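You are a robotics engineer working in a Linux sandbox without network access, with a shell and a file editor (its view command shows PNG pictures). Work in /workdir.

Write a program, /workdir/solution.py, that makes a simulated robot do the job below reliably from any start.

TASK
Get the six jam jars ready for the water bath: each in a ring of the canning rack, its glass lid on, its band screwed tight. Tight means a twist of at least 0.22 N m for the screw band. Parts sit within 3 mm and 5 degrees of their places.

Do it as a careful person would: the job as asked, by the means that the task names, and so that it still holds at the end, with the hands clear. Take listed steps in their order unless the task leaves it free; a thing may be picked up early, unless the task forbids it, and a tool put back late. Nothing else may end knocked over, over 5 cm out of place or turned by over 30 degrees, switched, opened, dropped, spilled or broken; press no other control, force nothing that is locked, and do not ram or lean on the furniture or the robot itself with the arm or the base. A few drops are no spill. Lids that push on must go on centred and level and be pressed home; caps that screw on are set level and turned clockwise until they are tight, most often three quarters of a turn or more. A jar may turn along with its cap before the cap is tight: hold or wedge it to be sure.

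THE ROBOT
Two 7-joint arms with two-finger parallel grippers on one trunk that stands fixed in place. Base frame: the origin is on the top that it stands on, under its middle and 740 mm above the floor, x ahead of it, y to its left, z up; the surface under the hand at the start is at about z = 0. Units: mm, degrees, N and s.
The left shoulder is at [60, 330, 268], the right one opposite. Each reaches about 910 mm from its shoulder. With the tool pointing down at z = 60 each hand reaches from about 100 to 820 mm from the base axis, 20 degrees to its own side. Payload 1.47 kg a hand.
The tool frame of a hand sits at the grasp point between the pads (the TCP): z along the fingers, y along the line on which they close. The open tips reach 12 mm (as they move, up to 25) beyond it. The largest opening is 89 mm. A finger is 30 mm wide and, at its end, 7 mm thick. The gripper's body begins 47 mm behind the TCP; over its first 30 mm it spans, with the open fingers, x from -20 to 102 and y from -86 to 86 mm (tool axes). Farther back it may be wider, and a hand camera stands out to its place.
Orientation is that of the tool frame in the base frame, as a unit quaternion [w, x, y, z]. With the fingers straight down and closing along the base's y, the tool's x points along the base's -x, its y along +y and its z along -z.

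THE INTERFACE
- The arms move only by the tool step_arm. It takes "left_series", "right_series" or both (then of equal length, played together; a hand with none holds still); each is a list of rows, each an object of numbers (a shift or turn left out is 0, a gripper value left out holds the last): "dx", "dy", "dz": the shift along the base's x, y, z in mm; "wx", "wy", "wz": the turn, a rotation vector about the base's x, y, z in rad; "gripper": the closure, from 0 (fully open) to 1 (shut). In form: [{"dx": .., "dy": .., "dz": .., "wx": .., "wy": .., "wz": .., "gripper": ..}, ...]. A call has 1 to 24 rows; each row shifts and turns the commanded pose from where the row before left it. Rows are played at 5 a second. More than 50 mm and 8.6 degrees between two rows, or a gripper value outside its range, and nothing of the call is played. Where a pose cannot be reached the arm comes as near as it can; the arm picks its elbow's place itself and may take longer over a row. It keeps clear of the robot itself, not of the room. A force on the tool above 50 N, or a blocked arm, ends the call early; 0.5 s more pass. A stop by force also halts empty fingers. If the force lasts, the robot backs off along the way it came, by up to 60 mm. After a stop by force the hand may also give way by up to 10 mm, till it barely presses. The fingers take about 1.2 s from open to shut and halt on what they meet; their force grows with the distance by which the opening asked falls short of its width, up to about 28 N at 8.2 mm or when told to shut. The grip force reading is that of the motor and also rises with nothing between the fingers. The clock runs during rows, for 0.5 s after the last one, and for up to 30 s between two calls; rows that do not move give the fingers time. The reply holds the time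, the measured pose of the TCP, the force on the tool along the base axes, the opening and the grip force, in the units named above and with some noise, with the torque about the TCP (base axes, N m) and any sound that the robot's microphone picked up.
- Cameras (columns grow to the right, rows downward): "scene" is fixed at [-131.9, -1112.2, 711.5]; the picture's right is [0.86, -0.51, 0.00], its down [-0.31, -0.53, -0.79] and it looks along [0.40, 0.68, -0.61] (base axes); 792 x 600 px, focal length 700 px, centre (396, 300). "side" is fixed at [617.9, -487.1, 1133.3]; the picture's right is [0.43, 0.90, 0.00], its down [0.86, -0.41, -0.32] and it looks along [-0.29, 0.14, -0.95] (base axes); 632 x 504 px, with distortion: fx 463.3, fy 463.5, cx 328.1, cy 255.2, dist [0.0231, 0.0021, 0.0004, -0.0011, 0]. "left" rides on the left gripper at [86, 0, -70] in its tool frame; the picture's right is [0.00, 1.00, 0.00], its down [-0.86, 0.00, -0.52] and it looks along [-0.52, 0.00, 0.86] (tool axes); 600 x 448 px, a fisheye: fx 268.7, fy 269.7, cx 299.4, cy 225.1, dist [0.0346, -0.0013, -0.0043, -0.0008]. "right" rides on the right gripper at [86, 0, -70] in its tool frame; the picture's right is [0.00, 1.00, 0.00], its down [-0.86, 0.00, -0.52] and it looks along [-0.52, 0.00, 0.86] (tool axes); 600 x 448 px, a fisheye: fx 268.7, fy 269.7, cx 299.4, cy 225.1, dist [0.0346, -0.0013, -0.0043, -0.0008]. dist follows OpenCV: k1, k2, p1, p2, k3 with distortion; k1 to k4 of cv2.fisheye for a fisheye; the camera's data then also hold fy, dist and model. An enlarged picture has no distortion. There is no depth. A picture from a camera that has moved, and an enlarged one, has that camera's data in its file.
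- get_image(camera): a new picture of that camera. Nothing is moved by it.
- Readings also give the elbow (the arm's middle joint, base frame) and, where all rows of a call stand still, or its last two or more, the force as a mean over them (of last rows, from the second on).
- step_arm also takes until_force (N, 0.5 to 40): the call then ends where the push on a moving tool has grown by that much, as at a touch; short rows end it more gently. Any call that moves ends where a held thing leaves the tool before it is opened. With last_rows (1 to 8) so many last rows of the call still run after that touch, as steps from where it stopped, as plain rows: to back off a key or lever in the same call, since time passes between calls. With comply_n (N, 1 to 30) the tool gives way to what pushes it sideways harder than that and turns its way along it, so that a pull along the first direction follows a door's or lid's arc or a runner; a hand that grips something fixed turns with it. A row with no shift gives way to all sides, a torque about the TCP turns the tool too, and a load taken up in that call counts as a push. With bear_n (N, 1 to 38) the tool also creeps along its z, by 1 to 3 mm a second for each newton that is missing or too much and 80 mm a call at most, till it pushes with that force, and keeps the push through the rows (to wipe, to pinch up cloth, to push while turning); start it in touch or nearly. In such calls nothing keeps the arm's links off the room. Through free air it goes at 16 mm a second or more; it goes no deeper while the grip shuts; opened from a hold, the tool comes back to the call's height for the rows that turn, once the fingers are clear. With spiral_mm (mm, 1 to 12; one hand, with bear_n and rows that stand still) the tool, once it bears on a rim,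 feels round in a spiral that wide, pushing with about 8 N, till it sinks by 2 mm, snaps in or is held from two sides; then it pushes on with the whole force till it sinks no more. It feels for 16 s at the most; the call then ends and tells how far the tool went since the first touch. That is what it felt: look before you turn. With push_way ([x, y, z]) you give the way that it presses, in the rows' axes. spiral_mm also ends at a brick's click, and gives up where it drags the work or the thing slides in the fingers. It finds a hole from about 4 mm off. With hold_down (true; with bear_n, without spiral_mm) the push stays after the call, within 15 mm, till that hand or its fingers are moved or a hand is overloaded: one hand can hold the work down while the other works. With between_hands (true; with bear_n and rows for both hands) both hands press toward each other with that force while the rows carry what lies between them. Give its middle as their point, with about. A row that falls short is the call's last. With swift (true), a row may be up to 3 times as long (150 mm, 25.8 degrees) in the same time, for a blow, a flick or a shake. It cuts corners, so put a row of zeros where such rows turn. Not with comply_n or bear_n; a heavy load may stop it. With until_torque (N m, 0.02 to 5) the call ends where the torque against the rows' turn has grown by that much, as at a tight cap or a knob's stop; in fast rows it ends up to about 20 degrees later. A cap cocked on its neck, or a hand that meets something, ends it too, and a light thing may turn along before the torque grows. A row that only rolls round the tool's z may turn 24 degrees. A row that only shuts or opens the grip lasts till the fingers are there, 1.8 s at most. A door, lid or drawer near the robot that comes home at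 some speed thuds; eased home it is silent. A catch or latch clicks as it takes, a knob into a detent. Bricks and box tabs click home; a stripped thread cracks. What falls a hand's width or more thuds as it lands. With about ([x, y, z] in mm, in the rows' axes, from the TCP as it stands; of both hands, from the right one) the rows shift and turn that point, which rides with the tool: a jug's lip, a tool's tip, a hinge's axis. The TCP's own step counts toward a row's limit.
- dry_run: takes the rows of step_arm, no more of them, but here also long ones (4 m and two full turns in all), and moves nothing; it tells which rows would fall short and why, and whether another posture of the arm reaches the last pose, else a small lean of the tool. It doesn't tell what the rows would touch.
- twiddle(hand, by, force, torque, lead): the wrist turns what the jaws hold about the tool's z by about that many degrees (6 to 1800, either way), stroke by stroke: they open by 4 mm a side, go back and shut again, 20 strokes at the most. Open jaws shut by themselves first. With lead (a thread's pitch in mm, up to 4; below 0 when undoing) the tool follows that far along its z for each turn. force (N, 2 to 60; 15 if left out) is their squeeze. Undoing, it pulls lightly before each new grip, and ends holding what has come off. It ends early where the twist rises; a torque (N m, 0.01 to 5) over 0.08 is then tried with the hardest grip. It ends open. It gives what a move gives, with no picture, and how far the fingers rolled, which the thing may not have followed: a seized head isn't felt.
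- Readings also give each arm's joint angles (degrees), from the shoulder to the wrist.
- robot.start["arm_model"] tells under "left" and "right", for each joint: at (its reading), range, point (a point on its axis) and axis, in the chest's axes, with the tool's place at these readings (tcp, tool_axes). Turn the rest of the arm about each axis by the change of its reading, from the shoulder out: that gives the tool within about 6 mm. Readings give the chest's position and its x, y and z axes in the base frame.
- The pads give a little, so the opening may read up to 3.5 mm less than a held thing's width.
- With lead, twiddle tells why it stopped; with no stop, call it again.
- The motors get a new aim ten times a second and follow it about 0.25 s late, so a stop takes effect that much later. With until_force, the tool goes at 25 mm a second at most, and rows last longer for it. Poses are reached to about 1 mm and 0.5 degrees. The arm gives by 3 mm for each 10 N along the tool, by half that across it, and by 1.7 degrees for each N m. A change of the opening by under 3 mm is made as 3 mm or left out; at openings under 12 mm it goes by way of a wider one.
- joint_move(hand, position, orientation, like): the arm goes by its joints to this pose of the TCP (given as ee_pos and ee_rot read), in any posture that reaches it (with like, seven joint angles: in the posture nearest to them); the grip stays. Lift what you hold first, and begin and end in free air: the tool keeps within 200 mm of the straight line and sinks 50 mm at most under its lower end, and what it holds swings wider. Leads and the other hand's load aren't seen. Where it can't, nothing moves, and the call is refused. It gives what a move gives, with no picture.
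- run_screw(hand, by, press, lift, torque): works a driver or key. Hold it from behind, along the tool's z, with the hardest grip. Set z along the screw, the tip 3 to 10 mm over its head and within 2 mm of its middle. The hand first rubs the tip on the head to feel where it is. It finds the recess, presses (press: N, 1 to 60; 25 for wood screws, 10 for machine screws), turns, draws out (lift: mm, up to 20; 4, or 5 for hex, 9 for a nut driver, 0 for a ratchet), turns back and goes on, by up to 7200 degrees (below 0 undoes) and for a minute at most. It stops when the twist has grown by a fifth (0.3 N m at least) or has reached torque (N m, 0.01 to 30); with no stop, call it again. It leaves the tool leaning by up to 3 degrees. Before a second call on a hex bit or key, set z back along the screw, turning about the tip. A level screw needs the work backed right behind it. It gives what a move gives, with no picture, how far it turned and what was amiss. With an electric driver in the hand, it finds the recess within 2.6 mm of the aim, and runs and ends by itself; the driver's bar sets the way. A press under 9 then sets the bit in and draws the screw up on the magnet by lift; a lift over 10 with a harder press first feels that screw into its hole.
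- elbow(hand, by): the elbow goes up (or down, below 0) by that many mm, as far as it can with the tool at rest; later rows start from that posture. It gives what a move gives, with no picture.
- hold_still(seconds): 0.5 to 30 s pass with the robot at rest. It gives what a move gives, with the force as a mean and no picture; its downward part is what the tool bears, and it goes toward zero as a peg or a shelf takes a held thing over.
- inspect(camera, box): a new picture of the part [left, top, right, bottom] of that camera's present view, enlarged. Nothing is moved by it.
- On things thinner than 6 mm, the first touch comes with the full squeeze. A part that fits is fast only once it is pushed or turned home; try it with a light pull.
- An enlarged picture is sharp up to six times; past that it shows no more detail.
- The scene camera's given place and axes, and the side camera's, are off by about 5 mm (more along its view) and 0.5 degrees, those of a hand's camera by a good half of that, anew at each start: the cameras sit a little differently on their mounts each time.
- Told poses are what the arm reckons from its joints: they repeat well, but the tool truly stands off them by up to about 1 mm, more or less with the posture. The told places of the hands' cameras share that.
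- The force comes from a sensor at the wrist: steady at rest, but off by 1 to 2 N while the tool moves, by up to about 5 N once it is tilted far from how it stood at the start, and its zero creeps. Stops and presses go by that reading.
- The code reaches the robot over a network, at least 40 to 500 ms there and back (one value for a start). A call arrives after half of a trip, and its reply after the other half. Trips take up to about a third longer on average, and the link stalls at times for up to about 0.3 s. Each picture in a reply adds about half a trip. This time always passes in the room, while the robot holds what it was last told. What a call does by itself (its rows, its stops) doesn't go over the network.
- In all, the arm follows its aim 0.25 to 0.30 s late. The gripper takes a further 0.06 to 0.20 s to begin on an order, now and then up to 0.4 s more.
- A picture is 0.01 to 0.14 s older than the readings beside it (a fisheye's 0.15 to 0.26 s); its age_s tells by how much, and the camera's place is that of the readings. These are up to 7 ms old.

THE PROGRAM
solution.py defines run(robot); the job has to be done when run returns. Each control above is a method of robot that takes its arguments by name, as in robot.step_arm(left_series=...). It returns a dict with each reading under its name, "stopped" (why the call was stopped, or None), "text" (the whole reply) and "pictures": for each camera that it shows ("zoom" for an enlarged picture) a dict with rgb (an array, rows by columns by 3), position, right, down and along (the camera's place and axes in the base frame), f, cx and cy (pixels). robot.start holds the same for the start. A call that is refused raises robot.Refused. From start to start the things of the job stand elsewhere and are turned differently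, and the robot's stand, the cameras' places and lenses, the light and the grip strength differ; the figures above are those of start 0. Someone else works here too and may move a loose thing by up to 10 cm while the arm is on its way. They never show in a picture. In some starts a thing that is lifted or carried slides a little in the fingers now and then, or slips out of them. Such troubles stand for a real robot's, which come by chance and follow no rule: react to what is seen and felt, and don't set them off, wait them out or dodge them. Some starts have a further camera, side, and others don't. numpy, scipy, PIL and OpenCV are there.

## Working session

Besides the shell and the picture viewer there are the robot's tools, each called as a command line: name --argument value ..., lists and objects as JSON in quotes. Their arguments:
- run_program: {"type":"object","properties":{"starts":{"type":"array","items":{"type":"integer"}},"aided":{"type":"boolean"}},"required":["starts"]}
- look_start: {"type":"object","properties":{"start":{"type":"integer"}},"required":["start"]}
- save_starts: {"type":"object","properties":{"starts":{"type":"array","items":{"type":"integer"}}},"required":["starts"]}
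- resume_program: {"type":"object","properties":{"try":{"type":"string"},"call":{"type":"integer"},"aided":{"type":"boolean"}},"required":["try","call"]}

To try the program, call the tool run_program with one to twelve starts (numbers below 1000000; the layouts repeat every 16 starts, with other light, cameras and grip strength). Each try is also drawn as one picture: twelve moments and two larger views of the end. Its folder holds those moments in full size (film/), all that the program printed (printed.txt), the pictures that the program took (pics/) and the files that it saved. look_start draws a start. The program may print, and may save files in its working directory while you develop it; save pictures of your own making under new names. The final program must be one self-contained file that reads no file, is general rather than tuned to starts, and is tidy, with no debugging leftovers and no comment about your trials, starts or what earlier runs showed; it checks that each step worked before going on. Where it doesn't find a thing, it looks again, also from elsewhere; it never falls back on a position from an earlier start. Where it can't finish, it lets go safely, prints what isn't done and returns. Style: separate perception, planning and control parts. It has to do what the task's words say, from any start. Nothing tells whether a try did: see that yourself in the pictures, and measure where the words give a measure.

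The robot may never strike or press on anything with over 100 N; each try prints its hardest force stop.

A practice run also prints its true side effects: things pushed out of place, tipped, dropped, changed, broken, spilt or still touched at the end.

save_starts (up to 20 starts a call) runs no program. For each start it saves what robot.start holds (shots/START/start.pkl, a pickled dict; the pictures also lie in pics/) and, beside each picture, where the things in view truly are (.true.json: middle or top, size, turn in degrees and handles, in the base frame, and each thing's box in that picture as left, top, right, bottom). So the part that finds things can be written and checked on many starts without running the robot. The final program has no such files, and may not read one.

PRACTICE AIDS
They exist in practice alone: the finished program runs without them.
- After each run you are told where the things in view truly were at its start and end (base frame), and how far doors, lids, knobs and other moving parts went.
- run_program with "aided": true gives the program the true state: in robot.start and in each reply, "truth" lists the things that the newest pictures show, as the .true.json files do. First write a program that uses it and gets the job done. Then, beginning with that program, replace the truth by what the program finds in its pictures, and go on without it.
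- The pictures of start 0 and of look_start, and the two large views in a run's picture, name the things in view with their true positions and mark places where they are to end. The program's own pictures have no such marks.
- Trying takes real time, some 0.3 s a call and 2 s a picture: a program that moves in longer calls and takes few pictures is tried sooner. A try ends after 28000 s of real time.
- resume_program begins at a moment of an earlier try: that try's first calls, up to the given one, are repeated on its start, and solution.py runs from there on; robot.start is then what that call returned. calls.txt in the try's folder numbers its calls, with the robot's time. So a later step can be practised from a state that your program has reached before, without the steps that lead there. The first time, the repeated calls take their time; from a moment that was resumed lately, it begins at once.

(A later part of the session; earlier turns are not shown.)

View /workdir/dev/m.png

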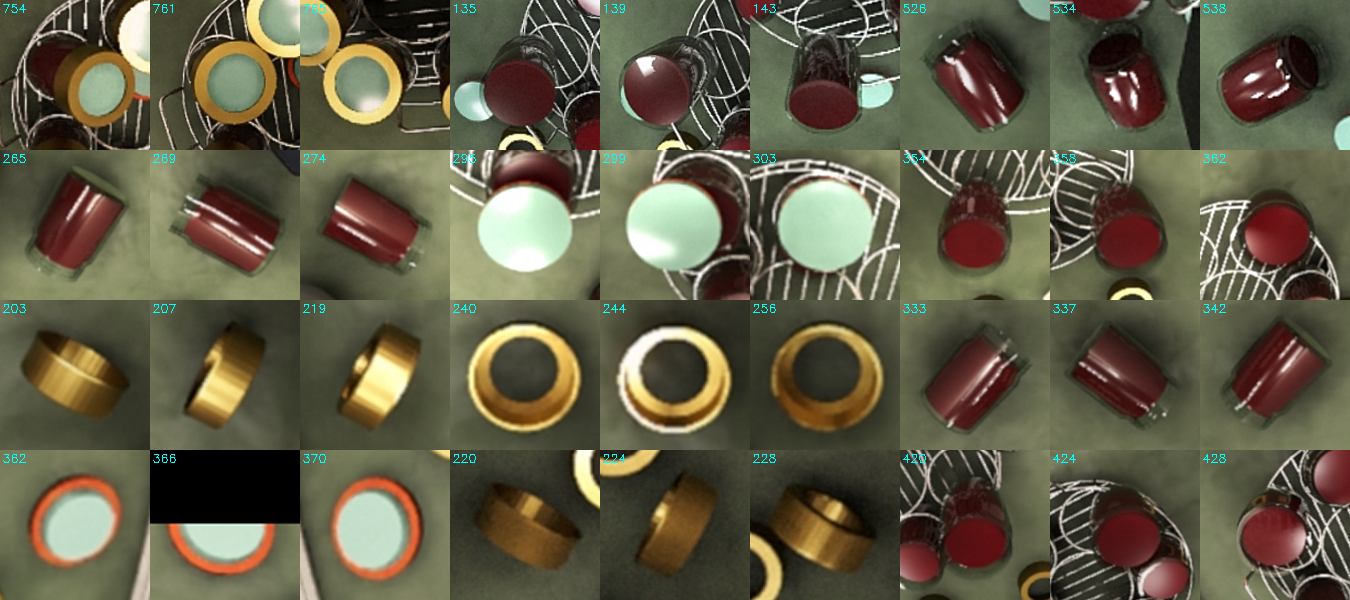

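```bash
cd /workdir; wc dev/src/*; cat dev/src/a_head.py dev/src/b_view.py
```

```text
  239  1024  8104 dev/src/a_head.py
  280  1590 13311 dev/src/b_view.py
  116   725  5642 dev/src/c_parts.py
   71   451  3551 dev/src/d_bench.py
  209  1389 10421 dev/src/e_plan.py
  169   780  7281 dev/src/f_arm.py
  602  3139 29096 dev/src/g_job.py
   51   390  3225 dev/src/z_dev.py
 1737  9488 80631 total
"""Get six jam jars ready for the water bath.

The jars go into the rings of the rack, then the lids go on, then the bands are
run down their threads. A jar spins in its ring long before its band is tight,
so at last one hand lifts each jar by its band, the other holds the glass, and
the band is twisted tight before the jar goes back into its ring.

Units: mm, degrees, N and N m, in the robot's base frame.
"""
import copy
import itertools
from contextlib import suppress
from dataclasses import dataclass, field, replace
from functools import cached_property

import cv2
import numpy as np
from scipy import ndimage
from scipy.optimize import linear_sum_assignment
from scipy.spatial.transform import Rotation

# ---------------------------------------------------------------------------
# The things and their measures
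# ---------------------------------------------------------------------------


ALL, NEAR, FAR = 0, 1, -1   # the side of a circle on which it shows as an edge, from above


@dataclass(frozen=True)
class Look:
    """The edges by which a round part shows. Heights count from its foot."""
    hue: tuple          # weights of red, green and blue that make it stand out
    edges: tuple        # (radius, height, side) of circles; a hole's radius is negative
    flank: tuple = ()   # (radius, low, high) of a side that shows as two straight edges
    dark: bool = False  # whether the weights are for the logarithms of the colours


@dataclass(frozen=True)
class Kind:
    """A kind of round part."""
    name: str
    radius: float
    height: float
    top: Look           # as it shows from above
    body: Look          # and from the side
    tip_z: float        # height of the fingertips over its foot when it is gripped from above
    entry_z: float      # height of its foot over the table where it enters its place
    seat_z: float       # and once it rests there
    play: float         # how far off it may be and still enter

    @property
    def width(self):
        return 2 * self.radius


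JAM_TOP = Look((1.05, -0.95, 0.05), ((22.6, 69.5, ALL),))
JAM = Look((1.0, -1.0, 0.0), ((22.6, 69.5, FAR), (24.5, 3.2, NEAR)), (26.2, 14.0, 54.0), dark=True)
GLASS = Look((-0.9, 0.6, 0.6), ((25.85, 13.0, FAR), (25.85, 9.4, NEAR)))
BRASS = Look((0.75, 0.1, -0.45), ((28.3, 21.7, ALL), (-19.6, 21.7, ALL)))
BRASS_ON_JAR = replace(BRASS, edges=((28.3, 89.7, ALL), (-19.6, 89.7, ALL)))

JAR = Kind("jar", 29.0, 80.0, JAM_TOP, JAM, tip_z=42.0, entry_z=43.0, seat_z=8.0, play=1.8)
LID = Kind("lid", 26.0, 13.0, GLASS, GLASS, tip_z=7.5, entry_z=88.0, seat_z=82.0, play=1.2)
BAND = Kind("band", 29.5, 22.0, BRASS, BRASS, tip_z=4.5, entry_z=95.0, seat_z=82.0, play=0.7)
CLOSED_JAR = replace(JAR, name="closed jar", radius=29.5, height=90.0, tip_z=68.0,
                     top=BRASS_ON_JAR, body=BRASS_ON_JAR)
KINDS = (JAR, LID, BAND)

RING_COUNT = 6
RING_CIRCLE = 80.0      # from the rack's middle to the middle of a ring
RING_RADIUS = 31.9
HUB_RADIUS = 46.4
HOOP_RADIUS = 113.3
WIRE_Z = 41.2           # height of the rings, the hub and the upper hoop
LOW_HOOP_Z = 7.8
HANDLE_BAR = (124.5, 33.0, 67.3)    # its distance from the middle, half its length, its height

UP = np.array([0.0, 0.0, 1.0])


@dataclass(eq=False)
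class Part:
    """A part as it was seen: the middle of its foot and its axis."""
    kind: Kind
    foot: np.ndarray
    axis: np.ndarray = field(default_factory=UP.copy)
    score: float = 0.0

    @property
    def xy(self):
        return self.foot[:2]

    @property
    def tilt(self):
        return angle_between(self.axis, UP)

    @property
    def middle(self):
        return self.along(0.5)

    def along(self, share):
        return self.foot + share * self.kind.height * self.axis

    def hull(self):
        """Points round both of its ends."""
        ends = np.array([self.foot, self.along(1)])
        return circle(ends, self.kind.radius, self.axis, 12)[0].reshape(-1, 3)


@dataclass
class Pose:
    """A pose of the tool: the TCP and the tool's axes as columns."""
    position: np.ndarray
    axes: np.ndarray

    @property
    def heading(self):
        """The bearing of the camera's side of the hand."""
        return float(bearing(self.axes[:, 1])) + 90.0

    def shifted(self, shift):
        return Pose(self.position + shift, self.axes)

    def at_z(self, z):
        return Pose(at_height(self.position, z), self.axes)

    def local(self, part):
        """A part of the room, told in the tool's frame."""
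        return Part(part.kind, (part.foot - self.position) @ self.axes, part.axis @ self.axes)

    def world(self, part):
        """A part told in the tool's frame, as it stands in the room."""
        return Part(part.kind, self.position + self.axes @ part.foot, self.axes @ part.axis)


@dataclass
class Rack:
    xy: np.ndarray
    yaw: float

    def ring(self, index):
        return self.xy + RING_CIRCLE * direction(self.yaw + 60.0 * index)[:2]

    def handles(self):
        """Points and tangents of the bars of the two handles."""
        distance, half, z = HANDLE_BAR
        along, across = direction(self.yaw), direction(self.yaw + 90.0)
        bar = at_height(self.xy, z) + np.linspace(-half, half, 14)[:, None] * along
        points = np.vstack([bar + distance * across, bar - distance * across])
        return points, np.broadcast_to(along, points.shape)


# ---------------------------------------------------------------------------
# Geometry
# ---------------------------------------------------------------------------


def norm(v):
    return np.linalg.norm(v, axis=-1)


def dot(a, b):
    return (a * b).sum(-1)


def unit(v):
    return v / (norm(v)[..., None] + 1e-12)


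def wrap(angle, period=360.0):
    return (angle + period / 2) % period - period / 2


def direction(angle):
    a = np.radians(angle)
    return np.stack([np.cos(a), np.sin(a), np.zeros_like(a)], -1)


def bearing(v):
    return np.degrees(np.arctan2(v[..., 1], v[..., 0]))


def angle_between(a, b):
    return float(np.degrees(np.arctan2(norm(np.cross(a, b)), a @ b)))


def at_height(xy, z):
    return np.array([xy[0], xy[1], z], float)


def turn(axis, angle):
    """Rotation matrices about an axis, for one angle or an array of them."""
    return Rotation.from_rotvec(np.multiply.outer(np.radians(angle), axis)).as_matrix()


def tool_axes(heading, lean=0.0):
    """The hand pointing down, then leaning towards its camera's side."""
    return turn(UP, heading) @ turn(np.array([0.0, 1.0, 0.0]), lean) @ np.diag([1.0, -1.0, -1.0])


def rotation_between(old, new):
    """The rotation vector (rad) that takes one orientation to another."""
    return Rotation.from_matrix(new @ old.T).as_rotvec()


def circle(centre, radius, axis=UP, count=48):
    """Points and tangents of circles; centres and axes may be arrays."""
    centre, axis = np.broadcast_arrays(centre, axis)
    u = unit(np.cross(axis, np.where(np.abs(axis[..., 2:]) > 0.7, [1.0, 0.0, 0.0], UP)))
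    u, v = u[..., None, :], np.cross(axis, u)[..., None, :]
    a = np.linspace(0, 2 * np.pi, count, endpoint=False)[:, None]
    return (centre[..., None, :] + radius * (np.cos(a) * u + np.sin(a) * v),
            np.cos(a) * v - np.sin(a) * u)


def joined(curves):
    points, tangents = zip(*curves)
    return np.concatenate(points, -2), np.concatenate(tangents, -2)


def rack_outline(rack):
    rings = [circle(at_height(rack.ring(i), WIRE_Z), RING_RADIUS) for i in range(RING_COUNT)]
    return joined(rings + [circle(at_height(rack.xy, WIRE_Z), HUB_RADIUS, count=72),
                           circle(at_height(rack.xy, WIRE_Z), HOOP_RADIUS, count=144),
                           circle(at_height(rack.xy, LOW_HOOP_Z), HOOP_RADIUS, count=72),
                           rack.handles()])


def grid(low, high, step):
    """The (x, y) of a regular grid, as an array of rows by columns by 2."""
    axes = [np.arange(a, b + step / 2, step) for a, b in zip(low, high)]
    return np.stack(np.meshgrid(*axes, indexing="ij"), -1)


def lifted(xy, z):
    return np.concatenate([xy, np.full(xy.shape[:-1] + (1,), float(z))], -1)


# ---------------------------------------------------------------------------
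# Perception
# ---------------------------------------------------------------------------

CAMERA_PLACE = np.array([86.0, 0.0, -70.0])     # in the tool's frame
CAMERA_SIGHT = np.array([-0.52, 0.0, 0.86])


def sample(image, uv):
    """Bilinear samples of an image at pixel places of any shape."""
    flat = uv.reshape(-1, 2).astype(np.float32)
    padded = np.resize(flat, (-(-len(flat) // 1024), 1024, 2))
    values = cv2.remap(image, padded, None, cv2.INTER_LINEAR)
    values = values.reshape(-1, *image.shape[2:])[:len(flat)]
    return values.reshape(uv.shape[:-1] + image.shape[2:])


def edge_field(image, blur, floor):
    """Edge direction as a doubled-angle vector whose length saturates at one."""
    smooth = cv2.GaussianBlur(image, (0, 0), blur)
    du = cv2.Scharr(smooth, -1, 1, 0, scale=1 / 32)
    dv = cv2.Scharr(smooth, -1, 0, 1, scale=1 / 32)
    uu, vv, uv = (du * du).sum(-1), (dv * dv).sum(-1), (du * dv).sum(-1)
    return np.dstack([uu - vv, 2 * uv]) / (uu + vv + floor ** 2)[..., None]


class View:
    """A picture from a hand's fisheye camera.

    mount corrects the camera's told place: a shift (mm) and a rotation vector
    (degrees), both in tool axes.
    """

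    def __init__(self, picture, hand, opening, mount, table_colour=None):
        self.rgb = picture["rgb"].astype(np.float32)
        self.hand, self.opening = hand, opening
        self.told_axes = np.array([picture[k] for k in ("right", "down", "along")], float).T
        self.focal = np.array([picture["f"], picture.get("fy", picture["f"])])
        self.centre = np.array([picture["cx"], picture["cy"]])
        self.lens = np.r_[np.asarray(picture["dist"], float)[3::-1], 1.0]
        self._hues = {}
        self.remount(mount)
        self.table_colour = self._commonest_green() if table_colour is None else table_colour

    def remount(self, mount):
        self.origin = self.hand.position + self.hand.axes @ (CAMERA_PLACE + mount[:3])
        self.axes = turn(self.hand.axes @ mount[3:], 1.0) @ self.told_axes

    def project(self, points):
        local = (points - self.origin) @ self.axes
        off_axis = norm(local[..., :2]) + 1e-9
        theta = np.minimum(np.arctan2(off_axis, local[..., 2]), 1.45)
        radius = theta * np.polyval(self.lens, theta ** 2)
        return local[..., :2] * (radius / off_axis)[..., None] * self.focal + self.centre

    def project_curve(self, points, tangents):
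        """Pixel places of curve points and the curve's normals in the picture."""
        uv = self.project(points)
        along = unit(self.project(points + 0.2 * tangents) - uv)
        return uv, np.stack([along[..., 1], -along[..., 0]], -1)

    def silhouette(self, points, grow=0):
        """Mask of the convex outline of some points."""
        mask = np.zeros(self.rgb.shape[:2], np.uint8)
        hull = cv2.convexHull(self.project(points.reshape(-1, 3)).round().astype(np.int32))
        cv2.fillConvexPoly(mask, hull, 1)
        return cv2.dilate(mask, np.ones((2 * grow + 1,) * 2, np.uint8)) > 0

    @cached_property
    def usable(self):
        """One where the picture shows the room, zero on the lens's rim and the hand."""
        rows, cols = np.indices(self.rgb.shape[:2])
        mask = np.hypot(cols - self.centre[0], rows - self.centre[1]) < 1.1 * self.focal[0]
        mask[:2] = False
        half = self.opening / 2
        tip = finger_reach(self.opening)
        boxes = [((-22, 22), (-52, 52), (-60, -47))]
        for side in (-1, 1):
            boxes.append(((-15, 15), (side * half, side * (half + 10)), (tip - 38, tip)))
            boxes.append(((-14, 14), (side * (half - 5), side * (half + 40)), (-55, tip - 38)))
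        for box in boxes:
            corners = np.array(list(itertools.product(*box)))
            mask &= ~self.silhouette(self.hand.position + corners @ self.hand.axes.T, grow=2)
        return mask.astype(np.float32)

    @cached_property
    def tone(self):
        """The picture with its highlights compressed, so that edges in shade count too."""
        return np.sqrt(self.rgb + 4.0)

    def hue(self, look):
        """The picture in the hue of a look, and its gradient, whose length saturates at one."""
        if look.hue not in self._hues:
            image = (60 * np.log(self.rgb + 8) if look.dark else self.rgb) @ np.float32(look.hue)
            slope = np.dstack(np.gradient(cv2.GaussianBlur(image, (0, 0), 1.0))[::-1])
            self._hues[look.hue] = image, slope / np.hypot(norm(slope), 2.0)[..., None]
        return self._hues[look.hue]

    @cached_property
    def wires(self):
        """How much brighter each pixel is than what lies beside it, from 0 to 1."""
        grey = cv2.GaussianBlur(self.tone.min(-1), (0, 0), 0.7)
        ridge = np.maximum(grey - cv2.GaussianBlur(grey, (0, 0), 2.5), 0)
        return ridge / (ridge + 0.7) * self.usable

    def _commonest_green(self):
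        """The colour of the table, in a view from high up."""
        spots = self.project(lifted(self.origin[:2] + grid((-250, -250), (250, 250), 8), 0))
        colours = sample(self.rgb, spots)[sample(self.usable, spots) > 0.9]
        greenness = colours[:, 1] / (colours[:, 0] + colours[:, 2] + 20)
        return np.median(colours[greenness > np.percentile(greenness, 40)], axis=0)

    def tint(self, rgb):
        """Log brightness, redness and blueness of colours, against the table's."""
        red, green, blue = np.moveaxis(np.log((rgb + 8) / (self.table_colour + 8)), -1, 0)
        return np.stack([green, red - green, blue - green], -1)

    def tint_at(self, points):
        return self.tint(sample(self.rgb, self.project(points)))

    def shows_table(self, points):
        """Whether the line of sight through each point plainly ends on the bare table."""
        tint = self.tint_at(points)
        return ((norm(tint[..., 1:]) < 0.15) & (np.abs(tint[..., 0] + 0.25) < 0.65)
                & (sample(self.usable, self.project(points)) > 0.9))

    def slant(self, points):
        """The tangent of the angle from the vertical at which points are seen."""
        sight = self.origin - points
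        return norm(sight[..., :2]) / np.maximum(sight[..., 2], 1.0)

    def outline(self, look, foot, axis, count=48):
        """Points and tangents of the edges of a part (or of many), and which of them show.

        The tangents run anticlockwise round the part, as the camera sees it.
        """
        foot, axis = np.broadcast_arrays(foot, axis)
        above = dot(self.origin - foot, axis)[..., None]
        aside = self.origin - foot - above * axis
        curves, shown = [], []
        for radius, height, side in look.edges:
            centre, facing = foot + height * axis, np.sign(above - height)
            points, tangents = circle(centre, abs(radius), axis, count)
            curves.append((points, tangents * np.sign(radius) * facing[..., None]))
            shown.append(side * facing * dot(points - centre[..., None, :], self.origin - points) >= 0)
        for side in (-1, 1) if look.flank else ():
            radius, low, high = look.flank
            cos = np.minimum(radius / norm(aside), 1.0)[..., None]
            out = cos * unit(aside) + side * np.sqrt(1 - cos ** 2) * np.cross(axis, unit(aside))
            along = axis[..., None, :] * np.ones((count // 4, 1))
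            heights = np.linspace(low, high, count // 4)[:, None]
            curves.append(((foot + radius * out)[..., None, :] + heights * along, side * along))
            shown.append(np.repeat(cos < 1, count // 4, -1))
        return *joined(curves), np.concatenate(shown, -1)

    def support(self, look, foot, axis, count=48):
        """How well the picture's edges run along those of a part (or of many), from 0 to 1."""
        points, tangents, shown = self.outline(look, foot, axis, count)
        uv, inward = self.project_curve(points, tangents)
        match = np.maximum(dot(sample(self.hue(look)[1], uv), inward), 0) ** 3
        seen = sample(self.usable, uv) * shown
        return (match * seen).sum(-1) / np.maximum(seen.sum(-1), 0.6 * shown.sum(-1))

    def trace(self, points, tangents, shown, reach, look=None):
        """Finds the edge of a look (or else a wire) beside each curve point, within reach pixels.

        Gives the pixel places, the normals and which of the points have one.
        """
        uv, normal = self.project_curve(points, tangents)
        steps = np.arange(-reach - 2, reach + 2.01, 0.125)
        across = uv[:, None] + normal[:, None] * steps[:, None]
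        if look:
            profile = sample(self.hue(look)[0], across)
            strength = 8 * ndimage.gaussian_filter1d(profile, 5, 1, order=1, mode="nearest")
        else:
            profile = sample(self.rgb, across).mean(-1)
            strength = -64 * ndimage.gaussian_filter1d(profile, 7, 1, order=2, mode="nearest")
        strength, steps = strength[:, 16:-16], steps[16:-16]
        best = strength.argmax(1)
        found = ((best > 0) & (best < len(steps) - 1) & (strength.max(1) > 3)
                 & (sample(self.usable, uv) > 0.9) & shown)
        return uv + normal * steps[best, None], normal, found

    def misfit(self, points, traced):
        """Pixel distances from curve points to what trace() found for them."""
        uv, normal, found = traced
        return ((self.project(points) - uv) * normal).sum(-1)[found]


def finger_reach(opening):
    """How far the fingertips stand out beyond the TCP."""
    return float(np.interp(opening, [0, 30, 52, 60, 75, 89], [25, 24, 21.5, 20.2, 16.7, 12]))


def robust_fit(misfit, values, expected, spread):
    """Gauss-Newton on pixel misfits that discounts outliers, with a prior on the values."""
    prior = np.diag((0.5 / np.asarray(spread, float)) ** 2)
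    for _ in range(4):
        error = misfit(values)
        slope = np.stack([(misfit(values + step) - error) / 0.01
                          for step in 0.01 * np.eye(len(values))], 1)
        weighted = slope.T / (1 + (error / 0.4) ** 2)
        values = values - np.linalg.solve(weighted @ slope + prior,
                                          weighted @ error + prior @ (values - expected))
    return values


def find_rack(view):
    """The best match of the rack's wires anywhere in a view, and its score."""
    step = 1.5
    places = view.origin[:2] + grid((-480, -480), (480, 480), step)
    wires = sample(view.wires, view.project(lifted(places, WIRE_Z)))
    radius = norm(grid((-126, -126), (126, 126), step))
    score = 1.0
    for wanted in (HUB_RADIUS, HOOP_RADIUS):
        kernel = np.exp(-0.5 * ((radius - wanted) / 1.2) ** 2)
        score = score * cv2.filter2D(wires, -1, (kernel / kernel.sum()).astype(np.float32))
    xy = places[np.unravel_index(score.argmax(), score.shape)]
    racks = [Rack(xy, yaw) for yaw in np.arange(0.0, 180.0, 1.0)]
    scores = [sample(view.wires, view.project(rack_outline(r)[0])).mean() for r in racks]
    return racks[int(np.argmax(scores))], max(scores)


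def fit_rack(views, rack, mount=None):
    """Refines the rack's pose on its wires and gives it with the share of wire that fits.

    With a mount, the camera's mount is refined too and given as a third value;
    that needs views from several turns of the hand.
    """
    values = np.r_[rack.xy, rack.yaw, [] if mount is None else mount]

    def outline(v):
        if mount is not None:
            for view in views:
                view.remount(v[3:])
        return rack_outline(Rack(v[:2], v[2]))

    def misfit(v):
        points = outline(v)[0]
        return np.concatenate([view.misfit(points, t) for view, t in zip(views, traced)])

    for reach in (5, 3, 2, 1.5):
        curve = outline(values)
        traced = [view.trace(*curve, True, reach) for view in views]
        values = robust_fit(misfit, values, np.r_[values[:3], np.zeros(len(values) - 3)],
                            [20, 20, 20, 3, 3, 3, 0.2, 0.2, 0.2][:len(values)])
    share = (np.abs(misfit(values)) < 0.5).sum() / (len(views) * len(curve[0]))
    return Rack(values[:2], values[2]), share, values[3:]


def match_rack(views):
    """The rack in the views of a camera whose mount is not known: (rack, score, rough mount).

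    A camera sits off most along its line of sight, and that changes the rack's apparent size.
    """
    matches = []
    for offset, view in itertools.product(range(-15, 16, 5), views):
        mount = np.r_[offset * CAMERA_SIGHT, 0.0, 0.0, 0.0]
        view.remount(mount)
        matches.append((*find_rack(view), mount))
    return max(matches, key=lambda match: match[1])


def fit_mount(views):
    """Gives what fit_rack() does, from views of the rack at several turns of the hand."""
    rack, _, mount = match_rack(views)
    slopes, offsets = [], []
    for view in views:
        view.remount(mount)
        offset = find_rack(view)[0].xy - rack.xy
        if norm(offset) < 30:
            slopes.extend(np.hstack([np.eye(2), -view.hand.axes[:2, :2]]))
            offsets.extend(offset)
    shifts = np.linalg.lstsq(slopes, offsets, rcond=None)[0]
    rack.xy, mount[:2] = rack.xy + shifts[:2], mount[:2] + shifts[2:]
    for _ in range(3):
        rack, share, mount = fit_rack(views, rack, mount)
    return rack, share, mount
```

```bash
cd /workdir; cat dev/src/c_parts.py dev/src/d_bench.py dev/src/e_plan.py
```

```text
def ring_matches(view, kind):
    """Places on the table where the edges of a kind of part show."""
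    height, step = kind.top.edges[0][1], 1.5
    span = np.clip(1.3 * (view.origin[2] - height), 30, 450) + 33
    places = view.origin[:2] + grid((-span, -span), (span, span), step)
    uv = view.project(lifted(places, height))
    edges = edge_field(sample(view.tone, uv), 0.8, 0.25) * sample(view.usable, uv)[..., None]
    offset = grid((-33, -33), (33, 33), step)
    weight = sum(np.exp(-0.5 * (norm(offset) - abs(radius)) ** 2) for radius, _, _ in kind.top.edges)
    doubled = 2 * np.arctan2(offset[..., 0], offset[..., 1])
    score = sum(cv2.filter2D(edges[..., i], -1, weight * wave(doubled) / weight.sum())
                for i, wave in enumerate((np.cos, np.sin)))
    peaks = places[(score > 0.35) & (score == ndimage.maximum_filter(score, 9))]
    return peaks[view.slant(lifted(peaks, height)) < 1.3]


def has_colours(view, part):
    """Whether a part's top has the colours of its kind, allowing for glare."""
    radius, height, _ = part.kind.top.edges[0]
    rings = [view.tint_at(circle(part.foot + height * part.axis, r, part.axis, 24)[0])
             for r in (8, 15, radius - 4, radius + 4)]
    light, red, blue = np.concatenate(rings[:3]).T
    _, hole, rim, outside = (np.median(ring, axis=0) for ring in rings)
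    if part.kind is JAR:
        return ((np.median(red) > 0.3 or np.median(light) > outside[0] + 0.5)
                and np.percentile(red, 10) > -0.06 and np.percentile(blue, 20) > 0.15)
    if part.kind is LID:
        on_table = view.shows_table(circle(part.foot + height * part.axis, radius + 6)[0]).mean() > 0.85
        return np.percentile(red, 10) < (0.03 if on_table else -0.06) and np.percentile(blue, 20) > 0.05
    golden = np.percentile(rings[2][:, 2], 20) < max(hole[2], 0) - 0.1
    return hole[1] < 0.35 and (golden or rim[0] > hole[0] + 0.5)


def fit_part(view, part, look, rise=0.02, swing=0.02, roll=0.02):
    """Refines a part's pose on its edges.

    rise, swing and roll tell how unsure its height is, and its tilts about the tool's y and x.
    """
    height = look.edges[0][1]

    def placed(v):
        axis = turn(view.hand.axes[:, :2] @ v[3:], 1.0) @ part.axis
        return v[:3] - height * axis, axis

    def misfit(v):
        return view.misfit(view.outline(look, *placed(v), 96)[0], traced)

    values = expected = np.r_[part.foot + height * part.axis, 0.0, 0.0]
    for reach in (3, 2, 1.5):
        traced = view.trace(*view.outline(look, *placed(values), 96), reach, look)
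        values = robust_fit(misfit, values, expected, [5, 5, rise, roll, swing])
    return Part(part.kind, *placed(values), score=float(view.support(look, *placed(values))))


def find_parts(view):
    """The parts that stand upright on the table, the surest first."""
    found = []
    for kind in (*KINDS, CLOSED_JAR):
        radius, height, _ = kind.top.edges[0]
        for xy in ring_matches(view, kind):
            part = Part(kind, at_height(xy, 0))
            around = circle(at_height(xy, height), radius + 10)[0]
            if has_colours(view, part) and view.shows_table(around).mean() > 0.1:
                found.append(fit_part(view, part, kind.top))
    parts = []
    for part in sorted(found, key=lambda p: -p.score):
        if (part.score > (0.6 if part.kind is JAR else 0.8)
                and all(norm(part.xy - other.xy) > 50 for other in parts)):
            parts.append(part)
    return parts


def find_near(view, kind, foot, span=6.0, heights=(0.0,)):
    """The upright part of a kind whose foot is near the given one, or None."""
    shifts = grid((-span, -span), (span, span), 1.0).reshape(-1, 2)
    feet = np.concatenate([foot + lifted(shifts, z) for z in heights])
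    best = feet[view.support(kind.top, feet, UP).argmax()]
    part = fit_part(view, Part(kind, best), kind.top, 0.02 if len(heights) == 1 else 2.0)
    return part if part.score > (0.5 if kind is JAR else 0.65) and has_colours(view, part) else None


def find_held(view, held):
    """Where a held part is now, in the tool's frame.

    It can only have slid along the pads and turned about the closing line. Its distance shows
    poorly, so what has not plainly moved stays, and what has is taken to have slid downwards.
    """
    look = held.kind.body
    height = look.edges[0][1]
    view = copy.copy(view)
    view.usable = np.ones_like(view.usable)     # the fingers hide nothing that is between them
    expected = view.hand.world(held)
    top = expected.foot + height * expected.axis
    along_x, closing, along_z = view.hand.axes.T

    def search(span, step, swing):
        tops = top + grid((-span, -span), (span, span), step).reshape(-1, 2) @ [along_x, along_z]
        axes = turn(closing, np.arange(-swing, swing + 1.0, 2.0)) @ expected.axis
        scores = np.array([view.support(look, tops - height * axis, axis, 32) for axis in axes])
        i, j = np.unravel_index(scores.argmax(), scores.shape)
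        best = Part(held.kind, tops[j] - height * axes[i], axes[i])
        return fit_part(view, best, look, 0.3, swing + 0.02)

    part, turned = search(9, 0.6, 0), search(18, 1.2, 30)
    if turned.score > part.score + 0.1:
        part = turned
    else:
        moved = part.foot - expected.foot
        ray, ahead = unit(top - view.origin), np.cross(UP, closing)
        if abs(moved @ np.cross(ray, closing)) < 1.2:
            part.foot = expected.foot + closing * (moved @ closing)
        else:
            part.foot = part.foot - ray * np.clip(moved @ ahead / (ray @ ahead), -4, 4)
    return replace(view.hand.local(part), score=part.score)


class Bench:
    """What the views so far have shown of the table."""

    CELL = 20.0
    CELLS = grid((20, -1000), (800, 1000), CELL)
    PATCH = np.ones((3, 3))
    # Upright cylinders (x, y, radius, top): the arms' columns and the post between them.
    ROBOT = np.array([[60, 330, 64, 20], [60, -330, 64, 20], [60, 330, 48, 330],
                      [60, -330, 48, 330], [0, 0, 46, 120], [50, 0, 28, 120]], float)

    def __init__(self):
        self.rack = None
        self.loose = []         # parts that stand upright on the table
        self.fallen = []        # parts that lie in any other way
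        self.bare = np.zeros(self.CELLS.shape[:2], bool)

    def update(self, view):
        """Takes in a view and gives the loose parts that it shows."""
        cells = lifted(self.CELLS, 0)
        self.bare |= ndimage.binary_opening(view.shows_table(cells) & (view.slant(cells) < 1.6), self.PATCH)
        found = [part for part in find_parts(view) if norm(part.xy - self.rack.xy) > HOOP_RADIUS + 10]
        self.loose = found + [old for old in self.loose if not self._is_gone(view, old)
                              and all(norm(old.xy - new.xy) > 45 for new in found)]
        return found

    @staticmethod
    def _is_gone(view, part):
        radius, height, _ = part.kind.top.edges[0]
        top = circle(part.foot + height * part.axis, radius - 4, part.axis)[0]
        return view.shows_table(top).mean() > 0.75 and view.slant(top).max() < 1.6

    def forget(self, part):
        self.loose = [other for other in self.loose if other is not part]

    def parts(self, kind):
        return [part for part in self.loose if part.kind is kind]

    def obstacles(self, levels, apart_from=None):
        """Upright cylinders (x, y, radius, top) around everything on the table.

        levels tells how high each ring is filled; apart_from is a place whose thing is left out.
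        """
        things = [[*part.xy, part.kind.radius, part.kind.height] for part in self.loose]
        things += [[*part.along(share)[:2], part.kind.radius + 8, part.hull()[:, 2].max()]
                   for part in self.fallen for share in (0.25, 0.75)]
        things += [[*self.rack.ring(i), 30.0, top] for i, top in enumerate(levels)]
        things = np.array(things)
        frame = [[*self.rack.xy, HOOP_RADIUS + 2, WIRE_Z + 2]]
        frame += [[x, y, 5.0, z + 2] for x, y, z in self.rack.handles()[0]]
        clutter = self._clutter(np.vstack([things, frame, self.ROBOT]))
        if apart_from is not None:
            things = things[norm(things[:, :2] - apart_from) > 20]
        return np.vstack([things, frame, self.ROBOT, clutter])

    def free_spots(self, obstacles):
        """Places on the bare table with room for a part and the fingers round it."""
        spots = self.CELLS[self.bare & (self.CELLS[..., 0] > 100)]
        gap = norm(spots[:, None] - obstacles[:, :2]) - obstacles[:, 2]
        return spots[gap.min(-1) > 65]

    def _clutter(self, known):
        """Cylinders over all else that hides the table, taken to rise away from the robot."""
        gap = norm(self.CELLS[:, :, None] - known[:, :2]) - known[:, 2]
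        covered = ndimage.binary_opening(~self.bare & (gap.min(-1) > 15), self.PATCH)
        depth = np.zeros(covered.shape)
        for row in range(1, len(depth)):
            depth[row] = (depth[row - 1] + self.CELL) * covered[row - 1]
        top = np.minimum(80 + 1.6 * depth[covered], 280)
        return np.column_stack([self.CELLS[covered], np.full_like(top, 0.75 * self.CELL), top])


# ---------------------------------------------------------------------------
# Planning
# ---------------------------------------------------------------------------

HAND_LENGTH = 246.8     # from the wrist to the TCP, along the tool
WRIST_OFFSET = 76.0     # and across it
WRIST_RANGE = (137.0, 630.0)
MAX_ROLL = 160.0        # of the camera's side, from straight away from the shoulder
TRAVEL_Z = 120.0        # an empty hand travels above all parts
CARRY_Z = 30.0          # a part is carried low, so that it does not fall far if it slips,
GAP = 16.0              # and this far over what lies in its way
FINGER_ROOM = 14.0      # how much wider than a part the hand opens to take it
LEANS = (0, 8, 16, 24, 32, -24, -32, -40)
LEAN_LIMITS = (-66.0, 36.0)     # beyond these the hand or its camera meets the table
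HOVER = 125.0 * UP      # from here the hand looks at what it is about to take


def arm_plane(shoulder, pose):
    """Distance and bearing of the hand's root from the shoulder, and the hand's roll."""
    out = (pose.position - HAND_LENGTH * pose.axes[:, 2] - shoulder)[:2]
    return np.array([norm(out), bearing(out), wrap(pose.heading - bearing(out))])


def reach_margin(shoulder, pose):
    """By how many mm (or degrees) a downward pose is within an arm's reach."""
    _, azimuth, roll = arm_plane(shoulder, pose)
    along, outward = pose.axes[:, 2], direction(azimuth)
    wrist = (pose.position - HAND_LENGTH * along
             - WRIST_OFFSET * unit(outward - along * (outward @ along)) - shoulder)
    return min(norm(wrist) - WRIST_RANGE[0], WRIST_RANGE[1] - norm(wrist),
               wrist @ outward - 50, MAX_ROLL - abs(roll), 150 - abs(azimuth))


def hand_points(opening, held=None):
    """Points on the underside of the hand and of what it holds, in the tool's frame."""
    half, tip = opening / 2, finger_reach(opening)
    groups = [((-15, 0, 15), (half, half + 7), (tip,)),
              ((0,), (half + 13,), (tip - 10,)),
              ((-14, 14), (half + 20,), (-18,)),
              ((-14, 14), (half + 33,), (-30,)),
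              ((-14, 14), (half + 47,), (-45,)),
              ((-33, 0, 33), (0, 28, 55), (-47,)),
              ((55, 75, 95, 112), (0, 22), (-57,)),
              ((-58,), (0, 20), (-78,)),
              ((-45, 45), (0, 35), (-130, -190, -250))]
    points = np.array([point for group in groups for point in itertools.product(*group)], float)
    return np.vstack([points, points * [1, -1, 1], *(held.hull() if held else ())])


def beside_and_above(pose, points, obstacles):
    """How far each of the hand's points is beside and above each obstacle near it."""
    world = pose.position + points @ pose.axes.T
    near = obstacles[norm(obstacles[:, :2] - pose.position[:2]) < obstacles[:, 2] + 250]
    return norm(world[:, None, :2] - near[:, :2]) - near[:, 2], world[:, None, 2] - near[:, 3]


def clearance(pose, points, obstacles, enough=25.0):
    """The least distance from the hand's points to the obstacles."""
    return float(np.maximum(*beside_and_above(pose, points, obstacles)).min(initial=enough))


def passing_z(pose, points, obstacles, margin=10.0):
    """The height of the TCP at which the hand passes over all that is below it."""
    beside, above = beside_and_above(pose.at_z(0), points, obstacles)
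    return GAP - above[beside < margin].min(initial=0)


def upright_lean(axis):
    """The lean of the hand that stands an axis, told in the tool's frame, upright."""
    return np.degrees(np.arctan2(-axis[0], -axis[2]))


def planned_hold(kind, lean=0.0):
    """How a part sits in the tool's frame when it is taken with a leaning hand.

    From the side, the pads take it round the middle.
    """
    axis = UP @ tool_axes(0.0, lean)
    sidelong = np.clip((abs(lean) - 40) / 18, 0, 1)
    contact = np.array([np.clip(lean / 5, -8, 8), 0.0, finger_reach(kind.width) - 8 * sidelong])
    return Part(kind, contact - np.interp(sidelong, [0, 1], [kind.tip_z, 0.45 * kind.height]) * axis, axis)


def stance(held):
    """How a held part can be set down: as near to upright as the hand can lean."""
    up = UP @ tool_axes(0.0, np.clip(upright_lean(held.axis), *LEAN_LIMITS))
    below = ((held.middle - hand_points(held.kind.width, held)) @ up).max()
    return Part(held.kind, held.middle - below * up, up)


def holding_pose(held, foot, heading):
    """The pose in which a held part stands upright on the given foot."""
    off = np.cross(held.axis, -UP)
    axes = tool_axes(heading) @ turn(unit(off), angle_between(held.axis, -UP))
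    return Pose(foot - axes @ held.foot, axes)


def ranked_poses(shoulder, best_roll, held, foot, obstacles, placing=False):
    """(merit, pose) of the headings at which an arm can take or set down a part, best first."""
    spare = 8.0 if placing else FINGER_ROOM
    points = hand_points(held.kind.width + spare)
    ranked = []
    for roll in np.arange(-150.0, 151.0, 10.0):
        pose = holding_pose(held, foot, bearing(foot - shoulder) + roll)
        margin = min(25, reach_margin(shoulder, pose), reach_margin(shoulder, pose.shifted(HOVER)))
        if margin > 0 and (room := clearance(pose, points, obstacles, spare)) > 2:
            ranked.append((room + margin / 5 - abs(roll - best_roll) / 50, pose))
    return sorted(ranked, key=lambda item: -item[0])


def grasps(shoulder, best_roll, part, obstacles, leans=LEANS):
    """(merit, pose) of the ways to take a part; the hand leans only where it must."""
    ranked = []
    for lean in leans:
        held = planned_hold(part.kind, lean)
        ranked += [(merit - abs(lean) / 2, pose)
                   for merit, pose in ranked_poses(shoulder, best_roll, held, part.foot, obstacles)]
        if any(merit > 10 - abs(lean) / 2 for merit, _ in ranked):
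            break
    return sorted(ranked, key=lambda item: -item[0])


def righting_grasps(shoulder, part, obstacles):
    """(merit, pose) of the ways to take a fallen part, the better the further they can right it."""
    base = part if part.tilt < 100 else Part(part.kind, part.along(1), -part.axis)
    points = hand_points(part.kind.width + FINGER_ROOM)
    ranked = []
    for heading, lean in itertools.product(range(0, 360, 10), range(-56, 33, 8)):
        axes = tool_axes(bearing(base.axis) + heading, lean)
        skew = abs(90 - angle_between(base.axis, axes[:, 1]))
        pose = Pose(base.middle - axes @ planned_hold(part.kind, upright_lean(base.axis @ axes)).middle, axes)
        margin = min(25, reach_margin(shoulder, pose), reach_margin(shoulder, pose.shifted(HOVER)))
        if skew < 12 and margin > 0 and (room := clearance(pose, points, obstacles, 8.0)) > 0:
            held = pose.local(part)
            tilt_left = angle_between(held.axis, stance(held).axis)
            ranked.append((room + margin / 5 - skew / 2 - tilt_left / 4 - abs(lean) / 16, pose))
    return sorted(ranked, key=lambda item: -item[0])


def untried_first(ranked, headings):
    """The poses of a ranking, with those last whose heading has been tried."""
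    return sorted((pose for _, pose in ranked),
                  key=lambda pose: sum(abs(wrap(pose.heading - tried)) < 70 for tried in headings))


def strain(shoulder, xy):
    """How awkward it is for an arm to work at a place."""
    return (max(norm(xy - shoulder[:2]) - 400, 0) / 100) ** 2


def swing(shoulder, start, goal):
    """Poses at the goal's height that lead round the shoulder from one pose to another."""
    first, last = arm_plane(shoulder, start), arm_plane(shoulder, goal)
    lean, end_lean = (turn(UP, -pose.heading) @ pose.axes for pose in (start, goal))
    change, tipping = last - first, np.degrees(rotation_between(lean, end_lean))
    length = np.hypot(change[0], np.radians(change[1]) * max(first[0], last[0]))
    poses = []
    for share in np.linspace(0, 1, int(max(length / 28, abs(change[2]) / 16, norm(tipping) / 8)) + 2):
        distance, azimuth, roll = first + share * change
        axes = turn(UP, azimuth + roll) @ turn(tipping, share) @ lean
        position = shoulder + distance * direction(azimuth) + HAND_LENGTH * axes[:, 2]
        poses.append(Pose(position, axes).at_z(goal.position[2]))
    return poses


def exposure(poses, obstacles):
    """The length of a way, each piece weighted by the size of all that it leads over."""
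    places = np.array([pose.position[:2] for pose in poses])
    over = norm(places[1:, None] - obstacles[:, :2]) < obstacles[:, 2] + 35
    return norm(np.diff(places, axis=0)) @ (1 + over @ obstacles[:, 2:].prod(-1) / 1000)


def routes(shoulder, start, goal, opening, held, obstacles):
    """Lists of poses that lead up, over and down to a goal, the best first.

    With a part in the hand they keep low, and bow out to go round things rather than over them.
    """
    straight, points = swing(shoulder, start, goal), hand_points(opening, held)
    bulge = np.sin(np.linspace(0, np.pi, len(straight)))
    bows = sorted(lifted(grid((-240, -240), (240, 240), 60), 0).reshape(-1, 3), key=norm)
    ways = [[pose.shifted(share * bow) for pose, share in zip(straight, bulge)]
            for bow in bows if norm(bow) < 16 * len(straight)]
    hang = max(-(points @ pose.axes[2]).min() for pose in (start, goal))
    lowest = max(TRAVEL_Z + hang, min(start.position[2], goal.position[2]))
    if held:
        lowest = CARRY_Z + hang
        ways.sort(key=lambda way: exposure(way, obstacles))
    for way in ways:
        heights = [max(lowest, passing_z(pose, points, obstacles, min(10, 30 * share)))
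                   for pose, share in zip(way, bulge)]
        way = list(map(Pose.at_z, way, ndimage.maximum_filter1d(heights, 3 if held else 2 * len(way))))
        margins = [reach_margin(shoulder, pose) for pose in way]
        if max(heights) < lowest + 250 and min(margins) > min(margins[0], margins[-1], 30) - 20:
            yield way + [goal]


def way_off_rim(pose, held, force, moment):
    """The level way that frees a part which bears on a rim; short if it hardly bears."""
    lever = (pose.world(held).foot - pose.position) / 1000
    contact = np.cross(UP, moment - np.cross(lever, force)) * 1000 / held.kind.radius
    push = at_height(force, 0) + (contact if held.kind is BAND else -contact)
    return push / max(norm(push), 2.5)


def side_pose(side, position):
    """A level hand that points across the robot, with its camera below."""
    return Pose(position, tool_axes(90.0 * side, 90.0))
```

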